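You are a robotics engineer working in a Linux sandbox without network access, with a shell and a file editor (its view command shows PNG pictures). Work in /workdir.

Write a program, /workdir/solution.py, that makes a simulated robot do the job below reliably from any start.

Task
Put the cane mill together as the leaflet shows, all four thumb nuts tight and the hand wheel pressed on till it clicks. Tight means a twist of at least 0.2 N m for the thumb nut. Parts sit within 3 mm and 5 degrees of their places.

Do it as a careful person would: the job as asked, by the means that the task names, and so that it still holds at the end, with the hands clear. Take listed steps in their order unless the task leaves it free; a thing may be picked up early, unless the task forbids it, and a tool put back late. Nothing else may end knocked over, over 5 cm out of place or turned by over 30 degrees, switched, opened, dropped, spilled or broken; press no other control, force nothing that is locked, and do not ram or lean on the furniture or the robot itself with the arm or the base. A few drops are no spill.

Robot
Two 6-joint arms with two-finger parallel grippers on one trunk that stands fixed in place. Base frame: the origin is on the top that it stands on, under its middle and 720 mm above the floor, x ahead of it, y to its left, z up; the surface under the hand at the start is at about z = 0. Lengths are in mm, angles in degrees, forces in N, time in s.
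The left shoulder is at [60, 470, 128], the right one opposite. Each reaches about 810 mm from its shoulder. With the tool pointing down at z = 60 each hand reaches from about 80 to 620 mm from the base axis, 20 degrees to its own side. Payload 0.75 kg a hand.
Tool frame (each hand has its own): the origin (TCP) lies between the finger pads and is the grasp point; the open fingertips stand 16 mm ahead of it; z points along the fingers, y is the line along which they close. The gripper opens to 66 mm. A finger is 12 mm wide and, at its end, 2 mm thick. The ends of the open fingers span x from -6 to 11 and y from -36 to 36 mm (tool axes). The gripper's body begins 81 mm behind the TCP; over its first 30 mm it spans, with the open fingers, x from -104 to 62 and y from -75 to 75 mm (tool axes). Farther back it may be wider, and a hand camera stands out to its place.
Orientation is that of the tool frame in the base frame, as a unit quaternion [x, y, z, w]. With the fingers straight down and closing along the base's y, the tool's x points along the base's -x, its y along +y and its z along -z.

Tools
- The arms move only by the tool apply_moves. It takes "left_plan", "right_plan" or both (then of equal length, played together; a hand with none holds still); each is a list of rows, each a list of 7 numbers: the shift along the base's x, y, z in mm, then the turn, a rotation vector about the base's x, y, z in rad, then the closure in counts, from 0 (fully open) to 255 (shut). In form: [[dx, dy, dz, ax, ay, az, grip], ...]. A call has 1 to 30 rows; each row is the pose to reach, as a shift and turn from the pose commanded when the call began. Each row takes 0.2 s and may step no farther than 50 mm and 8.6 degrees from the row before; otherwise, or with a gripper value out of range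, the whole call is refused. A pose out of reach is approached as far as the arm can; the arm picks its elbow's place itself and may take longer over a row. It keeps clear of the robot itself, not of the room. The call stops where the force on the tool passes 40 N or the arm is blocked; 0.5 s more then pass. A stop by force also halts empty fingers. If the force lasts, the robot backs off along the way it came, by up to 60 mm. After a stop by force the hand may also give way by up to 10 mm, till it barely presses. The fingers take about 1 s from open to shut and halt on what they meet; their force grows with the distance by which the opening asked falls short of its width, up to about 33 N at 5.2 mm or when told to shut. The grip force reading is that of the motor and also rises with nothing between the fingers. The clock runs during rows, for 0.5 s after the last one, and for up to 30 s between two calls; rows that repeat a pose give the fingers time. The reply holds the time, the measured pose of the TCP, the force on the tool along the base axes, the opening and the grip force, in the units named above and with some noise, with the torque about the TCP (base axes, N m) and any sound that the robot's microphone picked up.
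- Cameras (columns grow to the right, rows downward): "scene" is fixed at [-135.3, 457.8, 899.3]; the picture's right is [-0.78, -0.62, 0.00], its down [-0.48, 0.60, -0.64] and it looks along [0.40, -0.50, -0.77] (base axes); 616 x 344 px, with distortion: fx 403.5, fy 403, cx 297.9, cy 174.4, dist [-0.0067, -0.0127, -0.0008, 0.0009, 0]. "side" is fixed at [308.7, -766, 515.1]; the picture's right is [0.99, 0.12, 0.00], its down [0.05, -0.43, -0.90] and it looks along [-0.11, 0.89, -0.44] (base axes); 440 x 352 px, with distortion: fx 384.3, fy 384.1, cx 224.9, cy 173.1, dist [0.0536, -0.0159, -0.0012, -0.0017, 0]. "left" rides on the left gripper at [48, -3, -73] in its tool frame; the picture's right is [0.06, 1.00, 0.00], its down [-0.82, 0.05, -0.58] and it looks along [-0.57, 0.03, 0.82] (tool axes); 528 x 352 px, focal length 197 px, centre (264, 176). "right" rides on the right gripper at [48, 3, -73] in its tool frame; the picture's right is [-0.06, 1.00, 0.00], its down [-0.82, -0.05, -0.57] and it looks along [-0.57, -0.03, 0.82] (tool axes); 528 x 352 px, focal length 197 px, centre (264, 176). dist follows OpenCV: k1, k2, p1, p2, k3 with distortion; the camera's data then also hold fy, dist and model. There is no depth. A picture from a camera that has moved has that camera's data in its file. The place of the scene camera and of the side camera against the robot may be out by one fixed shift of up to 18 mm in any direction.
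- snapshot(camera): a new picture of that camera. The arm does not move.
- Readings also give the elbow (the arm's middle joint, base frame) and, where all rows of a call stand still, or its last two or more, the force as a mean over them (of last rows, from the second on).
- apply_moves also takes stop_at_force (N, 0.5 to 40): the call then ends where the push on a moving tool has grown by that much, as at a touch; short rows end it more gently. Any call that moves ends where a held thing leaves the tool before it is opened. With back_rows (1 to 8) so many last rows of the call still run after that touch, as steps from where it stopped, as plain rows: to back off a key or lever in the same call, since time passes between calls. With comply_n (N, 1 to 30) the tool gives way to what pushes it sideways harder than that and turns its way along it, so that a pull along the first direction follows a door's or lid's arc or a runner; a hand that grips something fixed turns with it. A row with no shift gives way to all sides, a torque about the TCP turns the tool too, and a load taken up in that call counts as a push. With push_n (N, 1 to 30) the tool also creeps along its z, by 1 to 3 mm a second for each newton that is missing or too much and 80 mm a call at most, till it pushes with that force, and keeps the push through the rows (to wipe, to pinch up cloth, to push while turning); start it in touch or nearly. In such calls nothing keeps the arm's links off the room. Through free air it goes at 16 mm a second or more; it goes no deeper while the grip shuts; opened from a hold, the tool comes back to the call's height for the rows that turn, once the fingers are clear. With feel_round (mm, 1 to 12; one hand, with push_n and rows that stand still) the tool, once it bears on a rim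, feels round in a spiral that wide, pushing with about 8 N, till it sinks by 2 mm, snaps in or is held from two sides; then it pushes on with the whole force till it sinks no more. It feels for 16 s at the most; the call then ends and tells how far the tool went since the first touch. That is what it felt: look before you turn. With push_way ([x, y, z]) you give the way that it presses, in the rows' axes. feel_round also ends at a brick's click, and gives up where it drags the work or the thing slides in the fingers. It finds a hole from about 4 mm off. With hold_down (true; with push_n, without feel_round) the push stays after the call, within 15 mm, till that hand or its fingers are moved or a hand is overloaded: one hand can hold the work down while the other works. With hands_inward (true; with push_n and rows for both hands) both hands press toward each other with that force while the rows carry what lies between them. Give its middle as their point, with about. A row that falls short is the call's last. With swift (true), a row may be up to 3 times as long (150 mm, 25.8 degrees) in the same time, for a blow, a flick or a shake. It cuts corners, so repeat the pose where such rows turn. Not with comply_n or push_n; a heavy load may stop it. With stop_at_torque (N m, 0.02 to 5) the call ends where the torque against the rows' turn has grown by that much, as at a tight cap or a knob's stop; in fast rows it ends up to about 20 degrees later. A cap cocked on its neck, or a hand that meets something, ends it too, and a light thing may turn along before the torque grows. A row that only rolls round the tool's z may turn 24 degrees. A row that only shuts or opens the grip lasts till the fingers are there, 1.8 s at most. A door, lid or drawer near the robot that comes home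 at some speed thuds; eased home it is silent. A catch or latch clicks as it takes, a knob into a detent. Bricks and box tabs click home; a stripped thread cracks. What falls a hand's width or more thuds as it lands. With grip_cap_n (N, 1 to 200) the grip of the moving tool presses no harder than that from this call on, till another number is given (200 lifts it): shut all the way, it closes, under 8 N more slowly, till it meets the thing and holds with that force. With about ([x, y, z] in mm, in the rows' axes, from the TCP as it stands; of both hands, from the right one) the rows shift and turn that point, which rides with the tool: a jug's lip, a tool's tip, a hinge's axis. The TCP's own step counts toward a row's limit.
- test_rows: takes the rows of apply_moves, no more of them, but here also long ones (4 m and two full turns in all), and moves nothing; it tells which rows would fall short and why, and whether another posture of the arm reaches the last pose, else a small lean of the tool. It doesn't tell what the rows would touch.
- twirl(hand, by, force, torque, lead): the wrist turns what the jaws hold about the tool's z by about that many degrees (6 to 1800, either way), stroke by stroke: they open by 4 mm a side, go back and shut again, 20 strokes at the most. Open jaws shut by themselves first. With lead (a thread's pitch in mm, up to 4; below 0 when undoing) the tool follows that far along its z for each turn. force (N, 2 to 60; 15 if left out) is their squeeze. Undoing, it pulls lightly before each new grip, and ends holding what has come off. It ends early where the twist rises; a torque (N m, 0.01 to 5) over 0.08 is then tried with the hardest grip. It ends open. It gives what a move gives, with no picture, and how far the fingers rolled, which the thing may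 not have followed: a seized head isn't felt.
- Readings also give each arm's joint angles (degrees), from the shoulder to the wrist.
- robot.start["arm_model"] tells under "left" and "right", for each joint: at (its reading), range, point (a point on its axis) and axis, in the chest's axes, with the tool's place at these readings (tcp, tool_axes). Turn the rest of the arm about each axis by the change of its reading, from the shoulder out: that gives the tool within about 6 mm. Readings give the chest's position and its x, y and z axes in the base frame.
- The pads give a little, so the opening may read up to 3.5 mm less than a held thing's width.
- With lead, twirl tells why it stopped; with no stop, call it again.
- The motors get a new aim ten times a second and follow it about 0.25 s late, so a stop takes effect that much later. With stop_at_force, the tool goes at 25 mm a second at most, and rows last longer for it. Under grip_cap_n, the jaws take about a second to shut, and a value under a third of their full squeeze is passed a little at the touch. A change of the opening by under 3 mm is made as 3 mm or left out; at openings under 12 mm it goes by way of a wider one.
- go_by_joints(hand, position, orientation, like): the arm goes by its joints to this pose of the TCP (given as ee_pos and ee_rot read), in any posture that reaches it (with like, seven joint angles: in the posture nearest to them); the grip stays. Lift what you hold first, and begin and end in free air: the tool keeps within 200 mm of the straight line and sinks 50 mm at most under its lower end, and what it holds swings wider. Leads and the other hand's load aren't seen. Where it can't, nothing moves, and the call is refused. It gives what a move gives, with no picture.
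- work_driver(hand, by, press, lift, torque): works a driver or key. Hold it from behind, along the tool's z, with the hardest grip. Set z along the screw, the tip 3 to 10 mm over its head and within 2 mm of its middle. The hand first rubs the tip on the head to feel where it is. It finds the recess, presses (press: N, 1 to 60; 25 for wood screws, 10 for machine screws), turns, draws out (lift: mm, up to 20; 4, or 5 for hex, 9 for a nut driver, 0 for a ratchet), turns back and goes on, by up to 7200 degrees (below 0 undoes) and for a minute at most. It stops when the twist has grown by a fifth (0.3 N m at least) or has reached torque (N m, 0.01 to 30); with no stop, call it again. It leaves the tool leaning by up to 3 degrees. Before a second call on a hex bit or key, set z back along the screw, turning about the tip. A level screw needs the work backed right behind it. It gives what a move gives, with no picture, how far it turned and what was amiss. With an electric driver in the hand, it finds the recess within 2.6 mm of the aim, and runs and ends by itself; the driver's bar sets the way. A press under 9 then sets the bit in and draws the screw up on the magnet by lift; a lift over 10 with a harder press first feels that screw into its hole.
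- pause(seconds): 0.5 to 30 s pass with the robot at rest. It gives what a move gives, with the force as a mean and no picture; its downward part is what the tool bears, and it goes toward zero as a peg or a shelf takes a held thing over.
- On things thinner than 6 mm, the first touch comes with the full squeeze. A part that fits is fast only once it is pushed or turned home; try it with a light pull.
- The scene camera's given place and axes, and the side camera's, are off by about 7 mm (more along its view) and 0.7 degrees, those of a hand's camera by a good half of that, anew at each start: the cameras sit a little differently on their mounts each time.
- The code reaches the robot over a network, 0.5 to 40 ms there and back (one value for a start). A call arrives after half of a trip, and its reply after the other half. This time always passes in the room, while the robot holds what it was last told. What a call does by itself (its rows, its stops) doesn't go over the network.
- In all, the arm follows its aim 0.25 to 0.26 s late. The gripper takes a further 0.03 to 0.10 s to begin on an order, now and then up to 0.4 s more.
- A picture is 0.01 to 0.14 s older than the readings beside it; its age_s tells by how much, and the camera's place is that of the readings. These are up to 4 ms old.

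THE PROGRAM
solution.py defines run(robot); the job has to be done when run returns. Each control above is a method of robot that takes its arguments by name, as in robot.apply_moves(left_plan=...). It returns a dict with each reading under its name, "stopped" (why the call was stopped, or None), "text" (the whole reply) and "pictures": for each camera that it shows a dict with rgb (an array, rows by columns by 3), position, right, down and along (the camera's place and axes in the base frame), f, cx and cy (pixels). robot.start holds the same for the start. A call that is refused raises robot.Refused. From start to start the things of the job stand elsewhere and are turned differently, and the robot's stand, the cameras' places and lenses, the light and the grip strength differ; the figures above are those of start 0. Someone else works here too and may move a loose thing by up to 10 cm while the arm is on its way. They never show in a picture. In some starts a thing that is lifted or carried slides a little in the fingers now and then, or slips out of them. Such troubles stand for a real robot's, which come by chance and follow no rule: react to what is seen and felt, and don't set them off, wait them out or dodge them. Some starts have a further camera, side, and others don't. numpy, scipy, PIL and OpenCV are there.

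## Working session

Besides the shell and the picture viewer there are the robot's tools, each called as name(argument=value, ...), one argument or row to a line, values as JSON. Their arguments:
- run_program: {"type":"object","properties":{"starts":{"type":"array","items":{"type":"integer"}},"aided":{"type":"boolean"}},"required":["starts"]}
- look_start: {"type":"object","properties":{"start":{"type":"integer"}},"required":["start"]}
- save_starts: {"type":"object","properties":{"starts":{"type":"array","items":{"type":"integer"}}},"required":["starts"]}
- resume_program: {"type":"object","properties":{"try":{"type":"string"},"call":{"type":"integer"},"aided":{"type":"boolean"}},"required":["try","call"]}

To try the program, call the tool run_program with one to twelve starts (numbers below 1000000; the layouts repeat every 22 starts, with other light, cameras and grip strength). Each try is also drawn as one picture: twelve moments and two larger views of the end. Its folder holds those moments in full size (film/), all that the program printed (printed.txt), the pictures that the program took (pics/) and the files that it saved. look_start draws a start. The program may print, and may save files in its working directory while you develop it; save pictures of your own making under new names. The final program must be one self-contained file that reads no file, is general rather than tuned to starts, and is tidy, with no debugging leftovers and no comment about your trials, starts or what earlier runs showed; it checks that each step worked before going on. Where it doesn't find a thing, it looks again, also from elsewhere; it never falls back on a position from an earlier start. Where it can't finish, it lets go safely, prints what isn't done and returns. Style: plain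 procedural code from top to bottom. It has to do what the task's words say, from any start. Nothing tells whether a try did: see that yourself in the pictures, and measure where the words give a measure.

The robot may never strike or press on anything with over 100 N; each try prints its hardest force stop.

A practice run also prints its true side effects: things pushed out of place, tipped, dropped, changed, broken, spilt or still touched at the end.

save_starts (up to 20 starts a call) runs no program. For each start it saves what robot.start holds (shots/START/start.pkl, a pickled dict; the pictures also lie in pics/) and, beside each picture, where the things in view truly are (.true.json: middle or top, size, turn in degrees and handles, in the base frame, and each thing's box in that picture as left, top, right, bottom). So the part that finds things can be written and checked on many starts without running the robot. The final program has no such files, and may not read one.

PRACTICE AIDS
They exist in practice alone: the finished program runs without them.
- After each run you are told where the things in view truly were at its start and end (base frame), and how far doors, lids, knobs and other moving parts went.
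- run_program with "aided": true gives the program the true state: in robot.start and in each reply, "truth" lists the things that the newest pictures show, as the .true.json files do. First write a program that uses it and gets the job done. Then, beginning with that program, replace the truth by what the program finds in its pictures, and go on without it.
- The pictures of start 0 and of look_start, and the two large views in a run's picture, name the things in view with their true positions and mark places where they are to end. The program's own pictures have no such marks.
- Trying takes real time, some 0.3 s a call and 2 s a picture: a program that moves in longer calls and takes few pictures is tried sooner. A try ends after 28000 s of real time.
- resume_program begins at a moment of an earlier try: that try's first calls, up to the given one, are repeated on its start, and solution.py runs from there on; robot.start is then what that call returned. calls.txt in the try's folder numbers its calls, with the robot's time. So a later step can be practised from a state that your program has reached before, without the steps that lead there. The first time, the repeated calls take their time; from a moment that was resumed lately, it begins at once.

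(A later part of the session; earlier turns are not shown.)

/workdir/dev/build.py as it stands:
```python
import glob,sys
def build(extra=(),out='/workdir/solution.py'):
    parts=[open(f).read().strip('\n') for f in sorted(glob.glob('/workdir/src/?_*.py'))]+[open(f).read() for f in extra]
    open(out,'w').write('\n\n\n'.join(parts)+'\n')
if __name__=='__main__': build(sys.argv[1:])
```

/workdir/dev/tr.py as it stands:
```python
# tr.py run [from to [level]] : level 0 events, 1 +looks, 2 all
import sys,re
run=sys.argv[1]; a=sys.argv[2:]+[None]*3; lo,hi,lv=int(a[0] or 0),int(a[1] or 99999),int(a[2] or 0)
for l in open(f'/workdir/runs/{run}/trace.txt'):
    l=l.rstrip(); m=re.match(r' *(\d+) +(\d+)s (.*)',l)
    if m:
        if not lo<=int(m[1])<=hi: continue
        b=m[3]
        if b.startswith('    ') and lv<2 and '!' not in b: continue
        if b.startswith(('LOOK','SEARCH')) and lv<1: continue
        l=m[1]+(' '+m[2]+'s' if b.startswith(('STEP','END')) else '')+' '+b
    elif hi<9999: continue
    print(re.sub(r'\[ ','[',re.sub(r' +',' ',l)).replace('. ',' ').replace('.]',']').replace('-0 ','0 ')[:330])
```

```bash
cd /workdir; grep -n "held_by\|\.parent is arm\|is_arm" src/[b-f]*.py; cat dev/mk.sh; ls runs/056_start114/cp*; dev/mk.sh 056_start114/cp333.pkl "thumb nut 1"
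```

```text
src/d_belief.py:65:def is_arm(node):
src/d_belief.py:109:    if is_arm(node):
src/d_belief.py:141:    if not is_arm(node):
src/f_look.py:48:    if match.count >= (0.18 * edges if thing.parent is arm else min(40, 0.35 * edges)):
src/f_look.py:49:        coloured = (thing.parent is arm or thing is world.frame
src/f_look.py:58:    for doubted, degrees in ((0.62, 12), (0.48, 35))[:2 if thing.parent is arm else 1]:
src/f_look.py:61:            if thing.parent is arm:
src/f_look.py:91:        if thing.parent is arm:
src/f_look.py:93:        may_slide = thing.parent is arm or any(thing is other for other in (world.frame, *watched))
#!/bin/bash
# usage: mk.sh [checkpoint|-] [stop step]
cd /workdir; : > /tmp/opts.py
[ -n "$1" ] && [ "$1" != - ] && echo "_RESUME=['/workdir/runs/'+f for f in '$1'.split(',')]" >> /tmp/opts.py
[ -n "$2" ] && echo "_STOP='$2'" >> /tmp/opts.py
python3 dev/build.py dev/hooks.py /tmp/opts.py $3 && python3 -m py_compile solution.py && rm -rf __pycache__
[ "$1" == - ] && python3 dev/smoke.py 2>&1 | tail -4
runs/056_start114/cp126.pkl
runs/056_start114/cp185.pkl
runs/056_start114/cp251.pkl
runs/056_start114/cp292.pkl
runs/056_start114/cp333.pkl
runs/056_start114/cp40.pkl
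runs/056_start114/cp739.pkl
runs/056_start114/cp84.pkl
```

resume_program(
  try="056_start114",
  call=333,
)

```text
start 114: the program ran to its end; ended at 661 s after 95 calls; force stops 0; side effects: none; picture: runs/057_start114/film.png
truly, at the start (base frame, mm): cane mill frame middle [259.0, -30.0, 93.0], turned -89.0 degrees; short roller middle [100.0, 194.0, 35.0], turned 1.0 degrees; long roller middle [174.0, 194.0, 35.0], turned 1.0 degrees; juice pan middle [285.0, 130.0, 24.0], turned -89.0 degrees; nylon block middle [288.0, 261.0, 33.0], turned -89.0 degrees; brass saddle middle [292.0, -181.0, 24.0], turned -89.0 degrees; nylon block middle [289.0, 206.0, 33.0], turned -89.0 degrees; brass saddle middle [157.0, -184.0, 24.0], turned -89.0 degrees; mill cover middle [297.0, -284.0, 23.0], turned -89.0 degrees; thumb nut middle [115.0, 57.0, 20.0], turned -89.0 degrees; thumb nut middle [116.0, -3.0, 20.0], turned -89.0 degrees; thumb nut middle [118.0, -63.0, 20.0], turned -89.0 degrees; thumb nut middle [119.0, -123.0, 20.0], turned -89.0 degrees; hand wheel middle [154.0, -289.0, 41.0], turned -89.0 degrees; cane mill leaflet middle [496.0, 18.0, 333.0], turned -90.0 degrees; cane mill board middle [214.0, -31.0, 12.0], turned -89.0 degrees
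truly, at the end (base frame, mm): cane mill frame middle [259.0, -30.0, 93.0], turned -89.0 degrees; short roller middle [259.0, -26.0, 86.0], turned 1.0 degrees; long roller middle [259.0, -35.0, 128.0], turned 1.0 degrees; juice pan middle [259.0, -29.0, 44.0], turned -89.0 degrees; nylon block middle [258.0, 11.0, 108.0], turned -89.0 degrees; brass saddle middle [258.0, 11.0, 141.0], turned 91.0 degrees; nylon block middle [260.0, -70.0, 108.0], turned 91.0 degrees; brass saddle middle [260.0, -70.0, 141.0], turned 91.0 degrees; mill cover middle [259.0, -31.0, 164.0], turned -89.0 degrees; thumb nut middle [115.0, 57.0, 20.0], turned -89.0 degrees; thumb nut middle [116.0, -3.0, 20.0], turned -89.0 degrees; thumb nut middle [118.0, -63.0, 20.0], turned -89.0 degrees; thumb nut middle [119.0, -123.0, 20.0], turned -89.0 degrees; hand wheel middle [154.0, -289.0, 41.0], turned -89.0 degrees; cane mill board middle [214.0, -31.0, 12.0], turned -89.0 degrees; cane mill leaflet middle [496.0, 18.0, 333.0], turned -90.0 degrees
```

```bash
cd /workdir; python3 dev/tr.py 057_start114 356 402 2 | cut -c1-170 | grep -v "LOOK"; python3 dev/tr.py 057_start114 402 500 0 | cut -c1-170
```

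```text
356 r 1 [2 3.5 -8.9] F [-1 -1 -1] w 15.6 push_n=5 sa[0.9 -40.4 171.4] t[-0.3 -0.4] y-0.2
357 r 1 [-4.9 2.5 -1 ] F [1 0 0] w 15.6 push_n=5 sa[0.6 -39.4 169.1] t[0 -0.4] y0.1
358 r 1 [-1.4 -2 -5.5] F [2 1 2] w 15.6 push_n=5 sa[-1 -40.7 161.9] t[0.2 0.7] y-0.1
359 r 1 [4.1 -2.8 8.1] F [5 10 0] w 15.6 push_n=5 sa[-1 -39.8 155.7] t[0.3 0.1] y0.1
361 r 2 [0.7 1 -33.7] F [1 0 0] w 15.6 stop_at=16 sa[0.4 -40.8 133.2] t[-0.3 -0.1] y-0.0
362 r 1 [0 -0.1 -6.8] F [0 2 1] w 15.6 stop_at=16 sa[-0.3 -40.9 126 ] t[0 0] y0.1
364 r 1 [-1.4 0.8 4.4] F [2 5 0] w 27.7 [242.5 -71.3 160.9]
365 r 1 [-1.2 1.3 16.1] F [0 -1 -4] w 27.7 [242.4 -72.1 168.7]
366 r 1 [-0.6 0.2 11.2] F [0 -1 -4] w 27.7 [242.1 -72.8 180 ]
367 r 3 [0.5 2.1 19.7] F [-3 -9 -3] w 27.7 [241.8 -70.5 209.6]
368 r 1 [3.9 -1.3 1.3] F [-5 -8 -3] w 27.7 [242 -70.3 211.9]
369 LET_GO 3.1s saddle True [0 -39.6 122 ] t[-0.6 0.7] y0.0 frame [257 -30.1 11.6]
369 TROUBLE the saddle doesn't sit right
370 go_by r 1 [0 0 0] F [1 1 3] w 27.7 [242.2 -70.4 209.2]
371 r 1 [0 0 0] F [1 1 2] w 39.4 [242.5 -70.6 208.8]
372 r 4 [18.5 1.5 51.8] F [-5 -10 -6] w 39.4 [257.2 -69.6 255.2]
372 TRAVEL [1] 0.5s
373 r 1 [-1.9 0.1 -2.3] F [2 3 3] w 65.9 [257.9 -68 254.5]
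375 r 1 [0 0 0] F [0 2 2] w 35.9 [258.1 -68.1 254.3]
376 r 3 [-20 -2.5 -32.9] F [5 10 2] w 35.9 [240.1 -71.2 216.5]
376 TRAVEL [1] 0.5s
378 r 1 [0.4 -0.1 -12.9] F [4 8 3] w 35.9 [240.8 -71.3 204.8]
379 r 2 [3.2 -0.5 -24.7] F [3 9 3] w 35.9 [240.7 -70.6 178.8]
381 r 1 [-3.5 1.8 -24.1] F [0 2 2] w 35.9 [239.9 -71.3 164.8]
382 r 1 [1.8 2.6 4.2] F [-3 -8 -2] w 35.9 [240.2 -72 161.9]
383 r 1 [4.4 0.4 13.8] F [0 0 -4] w 35.9 [241.3 -69.7 165.8]
384 r 1 [-1.7 -3.6 -15.5] F [2 7 1] w 35.9 [240.3 -69.1 159 ]
385 r 1 [-1.3 1.9 0.8] F [1 4 1] w 15.6 [240.4 -70.3 158.5]
386 r 1 [1.2 -3.8 -2.2] F [2 8 4] w 15.6 stop_at=16 sa[0.2 -39.4 122.3] t[-0.2 -0.6] y0.2
388 r 1 [-2.5 6.1 -4.5] F [-3 -8 3] w 15.6 push_n=5 sa[0.3 -40.1 122.4] t[0 -0.5] y-0.1
389 r 1 [-0.4 0.3 -1 ] F [-3 -8 6] w 15.6 push_n=5 sa[0.3 -40 122.4] t[-0.2 -0.4] y0.0
390 r 1 [-0.3 0.1 -0.9] F [-3 -8 7] w 15.6 push_n=5 sa[0.4 -40 122.2] t[-0.1 -0.1] y-0.1
391 r 1 [-0.1 0.9 -1 ] F [-5 -10 9] w 15.6 push_n=5 sa[0.2 -40 121.9] t[-0.1 0.3] y0.0
392 r 1 [-3.2 -4.1 4.3] F [3 6 9] w 15.6 push_n=5 sa[0.1 -39.9 121.9] t[-0.4 -0.5] y0.1
393 r 1 [6.6 1.7 -6.2] F [-2 -3 5] w 15.6 push_n=5 sa[0.1 -39.9 116.9] t[0.3 0.6] y-0.1
395 r 1 [-2.3 -0.8 2.2] F [1 0 7] w 26.5 [240.7 -72.6 151.1]
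396 r 1 [-1.1 3.7 16.4] F [-1 -4 -5] w 27.3 [241.4 -71.8 155 ]
397 r 2 [-0.7 1.3 16.3] F [1 -1 -4] w 27.7 [238.9 -67.2 170.4]
398 r 3 [3.5 -4.4 27.9] F [-1 0 -4] w 27.7 [239.4 -69.9 199.7]
399 r 1 [1.9 1 0.1] F [-4 -8 -4] w 27.7 [240 -69.4 209.3]
400 LET_GO 5.0s saddle True [-0.1 -39.9 119.5] t[-1 0.1] y-0.2 frame [257 -30.3 11.5]
400 277s STEP fit cover
401 r 1 [-2.4 -0.5 1.8] F [-1 0 0] w 36.7 [240 -69.7 209.8]
402 r 30 [35.8 -195.2 -57.2] F [4 5 1] w 36.7 [277.4 -260.7 157.4]
403 TRAVEL [6] 2.9s
411 PICK_UP 9.4s None cover right cost 3.6 grip 0.0 skew 0,0 z[0 0.1 -57.3] goal [257 -30.4 152.5] slip [1.1 0.1 -1.9 0 0.2 0.1]
412 TRAVEL [6] 3.1s
428 LET_GO 4.3s cover True [0.2 -0.6 141.9] t[-0.1 -0.3] y-0.2 frame [256.7 -30.5 11.5]
428 303s STEP fit thumb nut 1
428 303s END
```

```bash
cd /workdir; for r in runs/056_*; do echo -n "$(basename $r): "; grep -h "TRAVEL" $r/trace.txt | grep "," | sed -E 's/ *([0-9]+) .*TRAVEL (\[.*\]) .*/\1\2/' | tr -d ' ' | tr '\n' ' '; echo; done; dev/mk.sh -
```

```text
056_start104: 3[57,2] 272[57,24] 403[56,7] 531[57,57,3] 544[57,27] 1036[57,2] 1083[56,1] 
056_start111: 367[56,2] 382[57,8] 505[57,6] 969[57,1] 993[57,2] 1037[57,2] 
056_start112: 263[57,9] 356[57,3] 370[56,7] 475[56,7] 486[57,6] 1049[56,1] 
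056_start113: 255[56,2] 381[57,3] 394[57,8] 541[57,6] 
056_start114: 154[57,57,47] 308[57,9] 419[57,57,51] 447[56,1] 568[57,1] 673[57,1] 
056_start115: 5[57,57,2] 297[57,57,36] 388[56,2] 400[57,8] 1016[56,21] 1035[57,2] 1079[57,2] 1092[57,2] 
056_start116: 222[57,3] 247[57,57,3] 266[57,57,30] 361[57,3] 375[57,8] 504[57,3] 516[57,6] 990[57,3] 1013[56,1] 
056_start117: 153[57,57,5] 166[57,44] 309[56,2] 403[57,6] 414[57,8] 431[57,1] 575[57,6] 1093[57,2] 1161[57,2] 
056_start119: 264[56,2] 277[56,37] 336[57,5] 345[56,10] 400[57,6] 563[57,6] 
056_start120: 252[57,57,79] 265[57,57,7] 351[57,3] 505[57,3] 515[57,6] 1090[57,2] 
undefined: set()
smoke ok []
```

run_program(
  starts=[118,125,108,109,121,122,123,124,126,127],
)

```text
start 118: the program ran to its end; ended at 1590 s after 1117 calls; force stops 0; side effects: none; picture: runs/058_start118/film.png
truly, at the start (base frame, mm): cane mill frame middle [262.0, 16.0, 93.0], turned -86.0 degrees; short roller middle [93.0, 232.0, 35.0], turned 4.0 degrees; long roller middle [167.0, 235.0, 35.0], turned 4.0 degrees; juice pan middle [281.0, 177.0, 24.0], turned -86.0 degrees; nylon block middle [277.0, 307.0, 33.0], turned -86.0 degrees; brass saddle middle [302.0, -134.0, 24.0], turned -86.0 degrees; nylon block middle [281.0, 252.0, 33.0], turned -86.0 degrees; brass saddle middle [168.0, -143.0, 24.0], turned -86.0 degrees; mill cover middle [312.0, -237.0, 23.0], turned -86.0 degrees; thumb nut middle [114.0, 96.0, 20.0], turned -86.0 degrees; thumb nut middle [118.0, 36.0, 20.0], turned -86.0 degrees; thumb nut middle [122.0, -24.0, 20.0], turned -86.0 degrees; thumb nut middle [126.0, -84.0, 20.0], turned -86.0 degrees; hand wheel middle [170.0, -248.0, 41.0], turned -86.0 degrees; cane mill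 leaflet middle [497.0, 35.0, 333.0], turned -90.0 degrees; cane mill board middle [217.0, 13.0, 12.0], turned -86.0 degrees
truly, at the end (base frame, mm): cane mill frame middle [262.0, 16.0, 93.0], turned -86.0 degrees; short roller middle [262.0, 21.0, 86.0], turned 4.0 degrees; long roller middle [262.0, 7.0, 128.0], turned 4.0 degrees; juice pan middle [261.0, 17.0, 44.0], turned -86.0 degrees; nylon block middle [259.0, 56.0, 108.0], turned -86.0 degrees; brass saddle middle [259.0, 56.0, 141.0], turned -87.0 degrees; nylon block middle [264.0, -24.0, 108.0], turned -86.0 degrees; brass saddle middle [265.0, -24.0, 141.0], turned -87.0 degrees; mill cover middle [263.0, 15.0, 164.0], turned -87.0 degrees; thumb nut middle [232.0, 54.0, 165.0], turned 20.0 degrees; thumb nut middle [286.0, 57.0, 165.0], turned 8.0 degrees; thumb nut middle [238.0, -26.0, 165.0], turned -12.0 degrees; thumb nut middle [292.0, -22.0, 165.0], turned -164.0 degrees; hand wheel middle [269.0, -73.0, 129.0], turned 4.0 degrees; cane mill board middle [217.0, 13.0, 12.0], turned -86.0 degrees
The mill is put together.

start 125: the simulator could not run this start; take another

start 108: the program ran to its end; ended at 1579 s after 1155 calls; force stops 0; side effects: none; picture: runs/058_start108/film.png
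truly, at the start (base frame, mm): cane mill frame middle [270.0, -34.0, 93.0], turned -88.0 degrees; short roller middle [107.0, 186.0, 35.0], turned 2.0 degrees; long roller middle [181.0, 188.0, 35.0], turned 2.0 degrees; juice pan middle [294.0, 127.0, 24.0], turned -88.0 degrees; nylon block middle [293.0, 257.0, 33.0], turned -88.0 degrees; brass saddle middle [306.0, -185.0, 24.0], turned -88.0 degrees; nylon block middle [296.0, 202.0, 33.0], turned -88.0 degrees; brass saddle middle [171.0, -190.0, 24.0], turned -88.0 degrees; mill cover middle [313.0, -288.0, 23.0], turned -88.0 degrees; thumb nut middle [125.0, 50.0, 20.0], turned -88.0 degrees; thumb nut middle [127.0, -10.0, 20.0], turned -88.0 degrees; thumb nut middle [129.0, -70.0, 20.0], turned -88.0 degrees; thumb nut middle [132.0, -130.0, 20.0], turned -88.0 degrees; hand wheel middle [170.0, -295.0, 41.0], turned -88.0 degrees; cane mill leaflet middle [502.0, -10.0, 333.0], turned -91.0 degrees; cane mill board middle [225.0, -36.0, 12.0], turned -88.0 degrees
truly, at the end (base frame, mm): cane mill frame middle [270.0, -34.0, 93.0], turned -88.0 degrees; short roller middle [270.0, -29.0, 86.0], turned 2.0 degrees; long roller middle [271.0, -43.0, 128.0], turned 2.0 degrees; juice pan middle [270.0, -34.0, 44.0], turned -88.0 degrees; nylon block middle [269.0, 6.0, 108.0], turned -88.0 degrees; brass saddle middle [269.0, 5.0, 141.0], turned -88.0 degrees; nylon block middle [272.0, -75.0, 108.0], turned -88.0 degrees; brass saddle middle [272.0, -75.0, 141.0], turned 92.0 degrees; mill cover middle [270.0, -35.0, 164.0], turned 93.0 degrees; thumb nut middle [242.0, 4.0, 165.0], turned 21.0 degrees; thumb nut middle [295.0, 7.0, 165.0], turned 82.0 degrees; thumb nut middle [245.0, -75.0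, 165.0], turned -93.0 degrees; thumb nut middle [299.0, -73.0, 165.0], turned 34.0 degrees; hand wheel middle [275.0, -124.0, 128.0], turned 2.0 degrees; cane mill board middle [225.0, -36.0, 12.0], turned -88.0 degrees
The mill is put together.

start 109: the program ran to its end; ended at 1448 s after 1061 calls; force stops 0; side effects: none; picture: runs/058_start109/film.png
truly, at the start (base frame, mm): cane mill frame middle [250.0, 50.0, 93.0], turned -88.0 degrees; short roller middle [90.0, 273.0, 35.0], turned 2.0 degrees; long roller middle [164.0, 274.0, 35.0], turned 2.0 degrees; juice pan middle [276.0, 211.0, 24.0], turned -88.0 degrees; nylon block middle [277.0, 341.0, 33.0], turned -88.0 degrees; brass saddle middle [285.0, -101.0, 24.0], turned -88.0 degrees; nylon block middle [279.0, 286.0, 33.0], turned -88.0 degrees; brass saddle middle [150.0, -104.0, 24.0], turned -88.0 degrees; mill cover middle [291.0, -204.0, 23.0], turned -88.0 degrees; thumb nut middle [106.0, 136.0, 20.0], turned -88.0 degrees; thumb nut middle [108.0, 77.0, 20.0], turned -88.0 degrees; thumb nut middle [109.0, 17.0, 20.0], turned -88.0 degrees; thumb nut middle [111.0, -43.0, 20.0], turned -88.0 degrees; hand wheel middle [148.0, -209.0, 41.0], turned -88.0 degrees
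truly, at the end (base frame, mm): cane mill frame middle [250.0, 50.0, 93.0], turned -89.0 degrees; short roller middle [250.0, 56.0, 86.0], turned 1.0 degrees; long roller middle [251.0, 42.0, 128.0], turned 1.0 degrees; juice pan middle [250.0, 52.0, 44.0], turned -89.0 degrees; nylon block middle [250.0, 91.0, 108.0], turned 91.0 degrees; brass saddle middle [250.0, 91.0, 141.0], turned -89.0 degrees; nylon block middle [252.0, 11.0, 108.0], turned -88.0 degrees; brass saddle middle [251.0, 10.0, 141.0], turned 91.0 degrees; mill cover middle [252.0, 52.0, 164.0], turned -89.0 degrees; thumb nut middle [222.0, 90.0, 165.0], turned 6.0 degrees; thumb nut middle [276.0, 91.0, 165.0], turned -28.0 degrees; thumb nut middle [225.0, 10.0, 165.0], turned -144.0 degrees; thumb nut middle [278.0, 11.0, 165.0], turned -175.0 degrees; hand wheel middle [254.0, -38.0, 128.0], turned 1.0 degrees; cane mill board middle [205.0, 49.0, 12.0], turned -88.0 degrees
The mill is put together.

start 121: the program ran to its end; ended at 1458 s after 1088 calls; force stops 0; side effects: none; picture: runs/058_start121/film.png
truly, at the start (base frame, mm): cane mill frame middle [260.0, 38.0, 93.0], turned -91.0 degrees; short roller middle [107.0, 266.0, 35.0], turned -1.0 degrees; long roller middle [181.0, 264.0, 35.0], turned -1.0 degrees; juice pan middle [291.0, 198.0, 24.0], turned -91.0 degrees; nylon block middle [297.0, 328.0, 33.0], turned -91.0 degrees; brass saddle middle [288.0, -114.0, 24.0], turned -91.0 degrees; nylon block middle [297.0, 273.0, 33.0], turned -91.0 degrees; brass saddle middle [153.0, -113.0, 24.0], turned -91.0 degrees; mill cover middle [290.0, -217.0, 23.0], turned -91.0 degrees; thumb nut middle [118.0, 129.0, 20.0], turned -91.0 degrees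; thumb nut middle [118.0, 69.0, 20.0], turned -91.0 degrees; thumb nut middle [117.0, 9.0, 20.0], turned -91.0 degrees; thumb nut middle [117.0, -51.0, 20.0], turned -91.0 degrees; hand wheel middle [147.0, -218.0, 41.0], turned -91.0 degrees; cane mill leaflet middle [493.0, 27.0, 333.0], turned -90.0 degrees
truly, at the end (base frame, mm): cane mill frame middle [260.0, 39.0, 93.0], turned -91.0 degrees; short roller middle [260.0, 45.0, 86.0], turned -1.0 degrees; long roller middle [260.0, 30.0, 128.0], turned -1.0 degrees; juice pan middle [259.0, 40.0, 44.0], turned -91.0 degrees; nylon block middle [261.0, 80.0, 108.0], turned 89.0 degrees; brass saddle middle [260.0, 80.0, 141.0], turned 89.0 degrees; nylon block middle [260.0, -1.0, 108.0], turned -90.0 degrees; brass saddle middle [259.0, 0.0, 141.0], turned 89.0 degrees; mill cover middle [259.0, 38.0, 164.0], turned -91.0 degrees; thumb nut middle [233.0, 79.0, 165.0], turned 31.0 degrees; thumb nut middle [287.0, 79.0, 165.0], turned 90.0 degrees; thumb nut middle [232.0, -1.0, 165.0], turned -139.0 degrees; thumb nut middle [286.0, -1.0, 165.0], turned -117.0 degrees; hand wheel middle [260.0, -50.0, 129.0], turned -1.0 degrees; cane mill board middle [215.0, 39.0, 12.0], turned -91.0 degrees; cane mill leaflet middle [493.0, 27.0, 333.0], turned -90.0 degrees
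The mill is put together.

start 122: the program ran to its end; ended at 1513 s after 1081 calls; force stops 0; side effects: none; picture: runs/058_start122/film.png
truly, at the start (base frame, mm): cane mill frame middle [259.0, 21.0, 93.0], turned -92.0 degrees; short roller middle [112.0, 254.0, 35.0], turned -2.0 degrees; long roller middle [186.0, 250.0, 35.0], turned -2.0 degrees; juice pan middle [294.0, 180.0, 24.0], turned -92.0 degrees; nylon block middle [304.0, 310.0, 33.0], turned -92.0 degrees; brass saddle middle [284.0, -131.0, 24.0], turned -92.0 degrees; nylon block middle [302.0, 255.0, 33.0], turned -92.0 degrees; brass saddle middle [149.0, -127.0, 24.0], turned -92.0 degrees; mill cover middle [284.0, -234.0, 23.0], turned -92.0 degrees; thumb nut middle [120.0, 116.0, 20.0], turned -92.0 degrees; thumb nut middle [118.0, 56.0, 20.0], turned -92.0 degrees; thumb nut middle [116.0, -4.0, 20.0], turned -92.0 degrees; thumb nut middle [114.0, -64.0, 20.0], turned -92.0 degrees; hand wheel middle [141.0, -231.0, 41.0], turned -92.0 degrees; cane mill leaflet middle [492.0, -7.0, 333.0], turned -90.0 degrees
truly, at the end (base frame, mm): cane mill frame middle [259.0, 22.0, 93.0], turned -92.0 degrees; short roller middle [259.0, 27.0, 86.0], turned -2.0 degrees; long roller middle [258.0, 14.0, 128.0], turned -2.0 degrees; juice pan middle [258.0, 23.0, 44.0], turned -92.0 degrees; nylon block middle [260.0, 62.0, 108.0], turned 88.0 degrees; brass saddle middle [259.0, 63.0, 141.0], turned 88.0 degrees; nylon block middle [257.0, -17.0, 108.0], turned -92.0 degrees; brass saddle middle [257.0, -19.0, 141.0], turned 88.0 degrees; mill cover middle [259.0, 21.0, 164.0], turned -92.0 degrees; thumb nut middle [233.0, 63.0, 165.0], turned 32.0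 degrees; thumb nut middle [287.0, 61.0, 165.0], turned 100.0 degrees; thumb nut middle [230.0, -17.0, 165.0], turned -120.0 degrees; thumb nut middle [284.0, -19.0, 165.0], turned -179.0 degrees; hand wheel middle [256.0, -67.0, 127.0], turned -2.0 degrees; cane mill board middle [214.0, 23.0, 12.0], turned -92.0 degrees
The mill is put together.

start 123: the program ran to its end; ended at 1552 s after 1144 calls; force stops 0; side effects: none; picture: runs/058_start123/film.png
truly, at the start (base frame, mm): cane mill frame middle [275.0, -17.0, 93.0], turned -86.0 degrees; short roller middle [104.0, 198.0, 35.0], turned 4.0 degrees; long roller middle [178.0, 202.0, 35.0], turned 4.0 degrees; juice pan middle [293.0, 144.0, 24.0], turned -86.0 degrees; nylon block middle [289.0, 274.0, 33.0], turned -86.0 degrees; brass saddle middle [316.0, -167.0, 24.0], turned -86.0 degrees; nylon block middle [293.0, 220.0, 33.0], turned -86.0 degrees; brass saddle middle [181.0, -177.0, 24.0], turned -86.0 degrees; mill cover middle [326.0, -269.0, 23.0], turned -86.0 degrees; thumb nut middle [127.0, 62.0, 20.0], turned -86.0 degrees; thumb nut middle [131.0, 2.0, 20.0], turned -86.0 degrees; thumb nut middle [135.0, -58.0, 20.0], turned -86.0 degrees; thumb nut middle [140.0, -117.0, 20.0], turned -86.0 degrees; hand wheel middle [184.0, -281.0, 41.0], turned -86.0 degrees; cane mill leaflet middle [487.0, 44.0, 333.0], turned -90.0 degrees; cane mill board middle [230.0, -21.0, 12.0], turned -86.0 degrees
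truly, at the end (base frame, mm): cane mill frame middle [275.0, -17.0, 93.0], turned -86.0 degrees; short roller middle [274.0, -12.0, 86.0], turned 4.0 degrees; long roller middle [275.0, -26.0, 128.0], turned 4.0 degrees; juice pan middle [274.0, -15.0, 44.0], turned -86.0 degrees; nylon block middle [272.0, 24.0, 108.0], turned -86.0 degrees; brass saddle middle [272.0, 24.0, 141.0], turned -86.0 degrees; nylon block middle [278.0, -57.0, 108.0], turned 94.0 degrees; brass saddle middle [278.0, -56.0, 141.0], turned 94.0 degrees; mill cover middle [274.0, -18.0, 164.0], turned -86.0 degrees; thumb nut middle [245.0, 21.0, 165.0], turned -2.0 degrees; thumb nut middle [299.0, 25.0, 165.0], turned 122.0 degrees; thumb nut middle [251.0, -59.0, 165.0], turned 109.0 degrees; thumb nut middle [305.0, -55.0, 165.0], turned 35.0 degrees; hand wheel middle [280.0, -106.0, 129.0], turned -176.0 degrees; cane mill board middle [230.0, -20.0, 12.0], turned -86.0 degrees; cane mill leaflet middle [487.0, 44.0, 333.0], turned -90.0 degrees
The mill is put together.

start 124: the program ran to its end; ended at 1544 s after 1088 calls; force stops 0; side effects: none; picture: runs/058_start124/film.png
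truly, at the start (base frame, mm): cane mill frame middle [272.0, 26.0, 93.0], turned -87.0 degrees; short roller middle [105.0, 245.0, 35.0], turned 3.0 degrees; long roller middle [179.0, 247.0, 35.0], turned 3.0 degrees; juice pan middle [293.0, 187.0, 24.0], turned -87.0 degrees; nylon block middle [291.0, 317.0, 33.0], turned -87.0 degrees; brass saddle middle [310.0, -124.0, 24.0], turned -87.0 degrees; nylon block middle [294.0, 263.0, 33.0], turned -87.0 degrees; brass saddle middle [175.0, -131.0, 24.0], turned -87.0 degrees; mill cover middle [318.0, -227.0, 23.0], turned -87.0 degrees; thumb nut middle [125.0, 108.0, 20.0], turned -87.0 degrees; thumb nut middle [128.0, 49.0, 20.0], turned -87.0 degrees; thumb nut middle [131.0, -11.0, 20.0], turned -87.0 degrees; thumb nut middle [134.0, -71.0, 20.0], turned -87.0 degrees; hand wheel middle [175.0, -236.0, 41.0], turned -87.0 degrees; cane mill leaflet middle [499.0, 39.0, 333.0], turned -90.0 degrees
truly, at the end (base frame, mm): cane mill frame middle [272.0, 26.0, 93.0], turned -87.0 degrees; short roller middle [271.0, 31.0, 86.0], turned 3.0 degrees; long roller middle [272.0, 18.0, 128.0], turned 3.0 degrees; juice pan middle [271.0, 27.0, 44.0], turned -87.0 degrees; nylon block middle [270.0, 67.0, 108.0], turned -87.0 degrees; brass saddle middle [270.0, 67.0, 141.0], turned -87.0 degrees; nylon block middle [274.0, -13.0, 108.0], turned -87.0 degrees; brass saddle middle [274.0, -14.0, 141.0], turned 92.0 degrees; mill cover middle [271.0, 25.0, 164.0], turned -87.0 degrees; thumb nut middle [243.0, 65.0, 165.0], turned 42.0 degrees; thumb nut middle [296.0, 67.0, 165.0], turned 39.0 degrees; thumb nut middle [247.0, -15.0, 165.0], turned -139.0 degrees; thumb nut middle [301.0, -13.0, 165.0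], turned 172.0 degrees; hand wheel middle [274.0, -63.0, 128.0], turned -177.0 degrees; cane mill board middle [227.0, 24.0, 12.0], turned -87.0 degrees; cane mill leaflet middle [499.0, 39.0, 333.0], turned -90.0 degrees
The mill is put together.

start 126: the program ran to its end; ended at 1579 s after 1156 calls; force stops 0; side effects: none; picture: runs/058_start126/film.png
truly, at the start (base frame, mm): cane mill frame middle [252.0, 26.0, 93.0], turned -92.0 degrees; short roller middle [103.0, 257.0, 35.0], turned -2.0 degrees; long roller middle [177.0, 254.0, 35.0], turned -2.0 degrees; juice pan middle [286.0, 186.0, 24.0], turned -92.0 degrees; nylon block middle [294.0, 315.0, 33.0], turned -92.0 degrees; brass saddle middle [277.0, -126.0, 24.0], turned -92.0 degrees; nylon block middle [293.0, 260.0, 33.0], turned -92.0 degrees; brass saddle middle [143.0, -123.0, 24.0], turned -92.0 degrees; mill cover middle [278.0, -229.0, 23.0], turned -92.0 degrees; thumb nut middle [112.0, 120.0, 20.0], turned -92.0 degrees; thumb nut middle [110.0, 60.0, 20.0], turned -92.0 degrees; thumb nut middle [109.0, 0.0, 20.0], turned -92.0 degrees; thumb nut middle [107.0, -60.0, 20.0], turned -92.0 degrees; hand wheel middle [135.0, -227.0, 41.0], turned -92.0 degrees; cane mill leaflet middle [493.0, 6.0, 333.0], turned -92.0 degrees
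truly, at the end (base frame, mm): cane mill frame middle [252.0, 26.0, 93.0], turned -92.0 degrees; short roller middle [252.0, 32.0, 86.0], turned -2.0 degrees; long roller middle [252.0, 18.0, 128.0], turned -2.0 degrees; juice pan middle [251.0, 27.0, 44.0], turned -92.0 degrees; nylon block middle [253.0, 67.0, 108.0], turned 88.0 degrees; brass saddle middle [253.0, 66.0, 141.0], turned 88.0 degrees; nylon block middle [251.0, -13.0, 108.0], turned 88.0 degrees; brass saddle middle [250.0, -14.0, 141.0], turned 88.0 degrees; mill cover middle [251.0, 25.0, 164.0], turned -92.0 degrees; thumb nut middle [226.0, 67.0, 165.0], turned -21.0 degrees; thumb nut middle [280.0, 66.0, 165.0], turned 88.0 degrees; thumb nut middle [224.0, -13.0, 165.0], turned -90.0 degrees; thumb nut middle [278.0, -14.0, 165.0], turned 84.0 degrees; hand wheel middle [251.0, -63.0, 128.0], turned -2.0 degrees; cane mill board middle [207.0, 28.0, 12.0], turned -92.0 degrees
The mill is put together.

start 127: the program ran to its end; ended at 1451 s after 1050 calls; force stops 0; side effects: none; picture: runs/058_start127/film.png
truly, at the start (base frame, mm): cane mill frame middle [256.0, 47.0, 93.0], turned -90.0 degrees; short roller middle [102.0, 274.0, 35.0], turned 0.0 degrees; long roller middle [176.0, 273.0, 35.0], turned 0.0 degrees; juice pan middle [286.0, 207.0, 24.0], turned -90.0 degrees; nylon block middle [291.0, 337.0, 33.0], turned -90.0 degrees; brass saddle middle [287.0, -105.0, 24.0], turned -90.0 degrees; nylon block middle [291.0, 282.0, 33.0], turned -90.0 degrees; brass saddle middle [152.0, -105.0, 24.0], turned -90.0 degrees; mill cover middle [290.0, -208.0, 23.0], turned -90.0 degrees; thumb nut middle [114.0, 137.0, 20.0], turned -90.0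 degrees; thumb nut middle [114.0, 77.0, 20.0], turned -90.0 degrees; thumb nut middle [114.0, 17.0, 20.0], turned -90.0 degrees; thumb nut middle [115.0, -43.0, 20.0], turned -90.0 degrees; hand wheel middle [147.0, -209.0, 41.0], turned -90.0 degrees; cane mill leaflet middle [495.0, 14.0, 333.0], turned -88.0 degrees; cane mill board middle [211.0, 47.0, 12.0], turned -90.0 degrees
truly, at the end (base frame, mm): cane mill frame middle [257.0, 48.0, 93.0], turned -90.0 degrees; short roller middle [256.0, 54.0, 86.0], turned 0.0 degrees; long roller middle [257.0, 39.0, 128.0], turned 0.0 degrees; juice pan middle [255.0, 49.0, 44.0], turned -90.0 degrees; nylon block middle [257.0, 88.0, 108.0], turned -90.0 degrees; brass saddle middle [257.0, 88.0, 141.0], turned -90.0 degrees; nylon block middle [256.0, 8.0, 108.0], turned -90.0 degrees; brass saddle middle [256.0, 7.0, 141.0], turned 90.0 degrees; mill cover middle [256.0, 47.0, 164.0], turned -90.0 degrees; thumb nut middle [230.0, 88.0, 165.0], turned -43.0 degrees; thumb nut middle [284.0, 88.0, 165.0], turned 55.0 degrees; thumb nut middle [230.0, 8.0, 165.0], turned -154.0 degrees; thumb nut middle [284.0, 8.0, 165.0], turned -158.0 degrees; hand wheel middle [257.0, -42.0, 127.0], turned 0.0 degrees; cane mill board middle [212.0, 47.0, 12.0], turned -90.0 degrees
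The mill is put together.
```

```bash
cd /workdir; python3 dev/rep.py 058 | sed -E 's/[0-9]+ PLAN_SHIFTING[^;]*; //g' | cut -c1-330
```

```text
058_start108 1155 calls 1733s twist |34|28|32|25|39|41|34|36 wheel [ 0.5 -59.6 117.7]
    204 the block slipped out of the fingers; 220 FIND_AGAIN 150.9s block [292.4 258.5 12. ] [ 34.4 289.1 -0.8] t[0.1 0.1] y-0.5; 1116 wheel: snap; 1155 PRINT The mill is put together.
058_start109 1061 calls 1613s twist |34|40|35|30|50|31|37|45 wheel [ -0.6 -61.2 116.5]
    1017 wheel: snap; 1061 PRINT The mill is put together.
058_start118 1117 calls 1788s twist |32|47|22 46|14 43|32|20 22 42|47|50 wheel [ -0.1 -60.3 116.8]
    236 there is no room for the fingers round the saddle; 1075 wheel: snap; 1117 PRINT The mill is put together.
058_start121 1088 calls 1641s twist |44|42|6 43|35|22|37|52|30 wheel [ -1. -61.5 117.2]
    1044 wheel: snap; 1088 PRINT The mill is put together.
058_start122 1081 calls 1615s twist |44|24|37|30|39|37|43|24 wheel [ -0.7 -59. 116.9]
    300 the saddle isn't seen where it should be; 312 FIND_AGAIN 29.0s saddle [ 222.2 -154.8 12. ] [ -29.5 -176.4 -0.1] t[ 0.1 -0.1] y-2.7; 1042 wheel: snap; 1081 PRINT The mill is put together.
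058_start123 1144 calls 1785s twist |46|26|44|44|46|32|41|46 wheel [ 0.2 -60.6 116.6]
    339 the saddle doesn't sit right; 1104 wheel: snap; 1144 PRINT The mill is put together.
058_start124 1088 calls 1733s twist |38|34|46|30|47|39|39|34 wheel [ -0.3 -59.9 117.6]
    319 the cover isn't seen where it should be; 333 FIND_AGAIN 27.5s cover [ 321.5 -189.2 12. ] [ 37. -219.9 -0. ] t[-0. -0.] y2.0; 1047 wheel: snap; 1088 PRINT The mill is put together.
058_start126 1156 calls 1755s twist |33|33|31|24|20 34|35|36|34 wheel [ 0.2 -57.6 116. ]
    1071 wheel: snap; 1109 the wheel doesn't sit right; 1156 PRINT The mill is put together.
058_start127 1050 calls 1619s twist |33|30|17 36|38|31|27|41|29 wheel [ -0. -59.4 117. ]
    1011 wheel: snap; 1050 PRINT The mill is put together.
```

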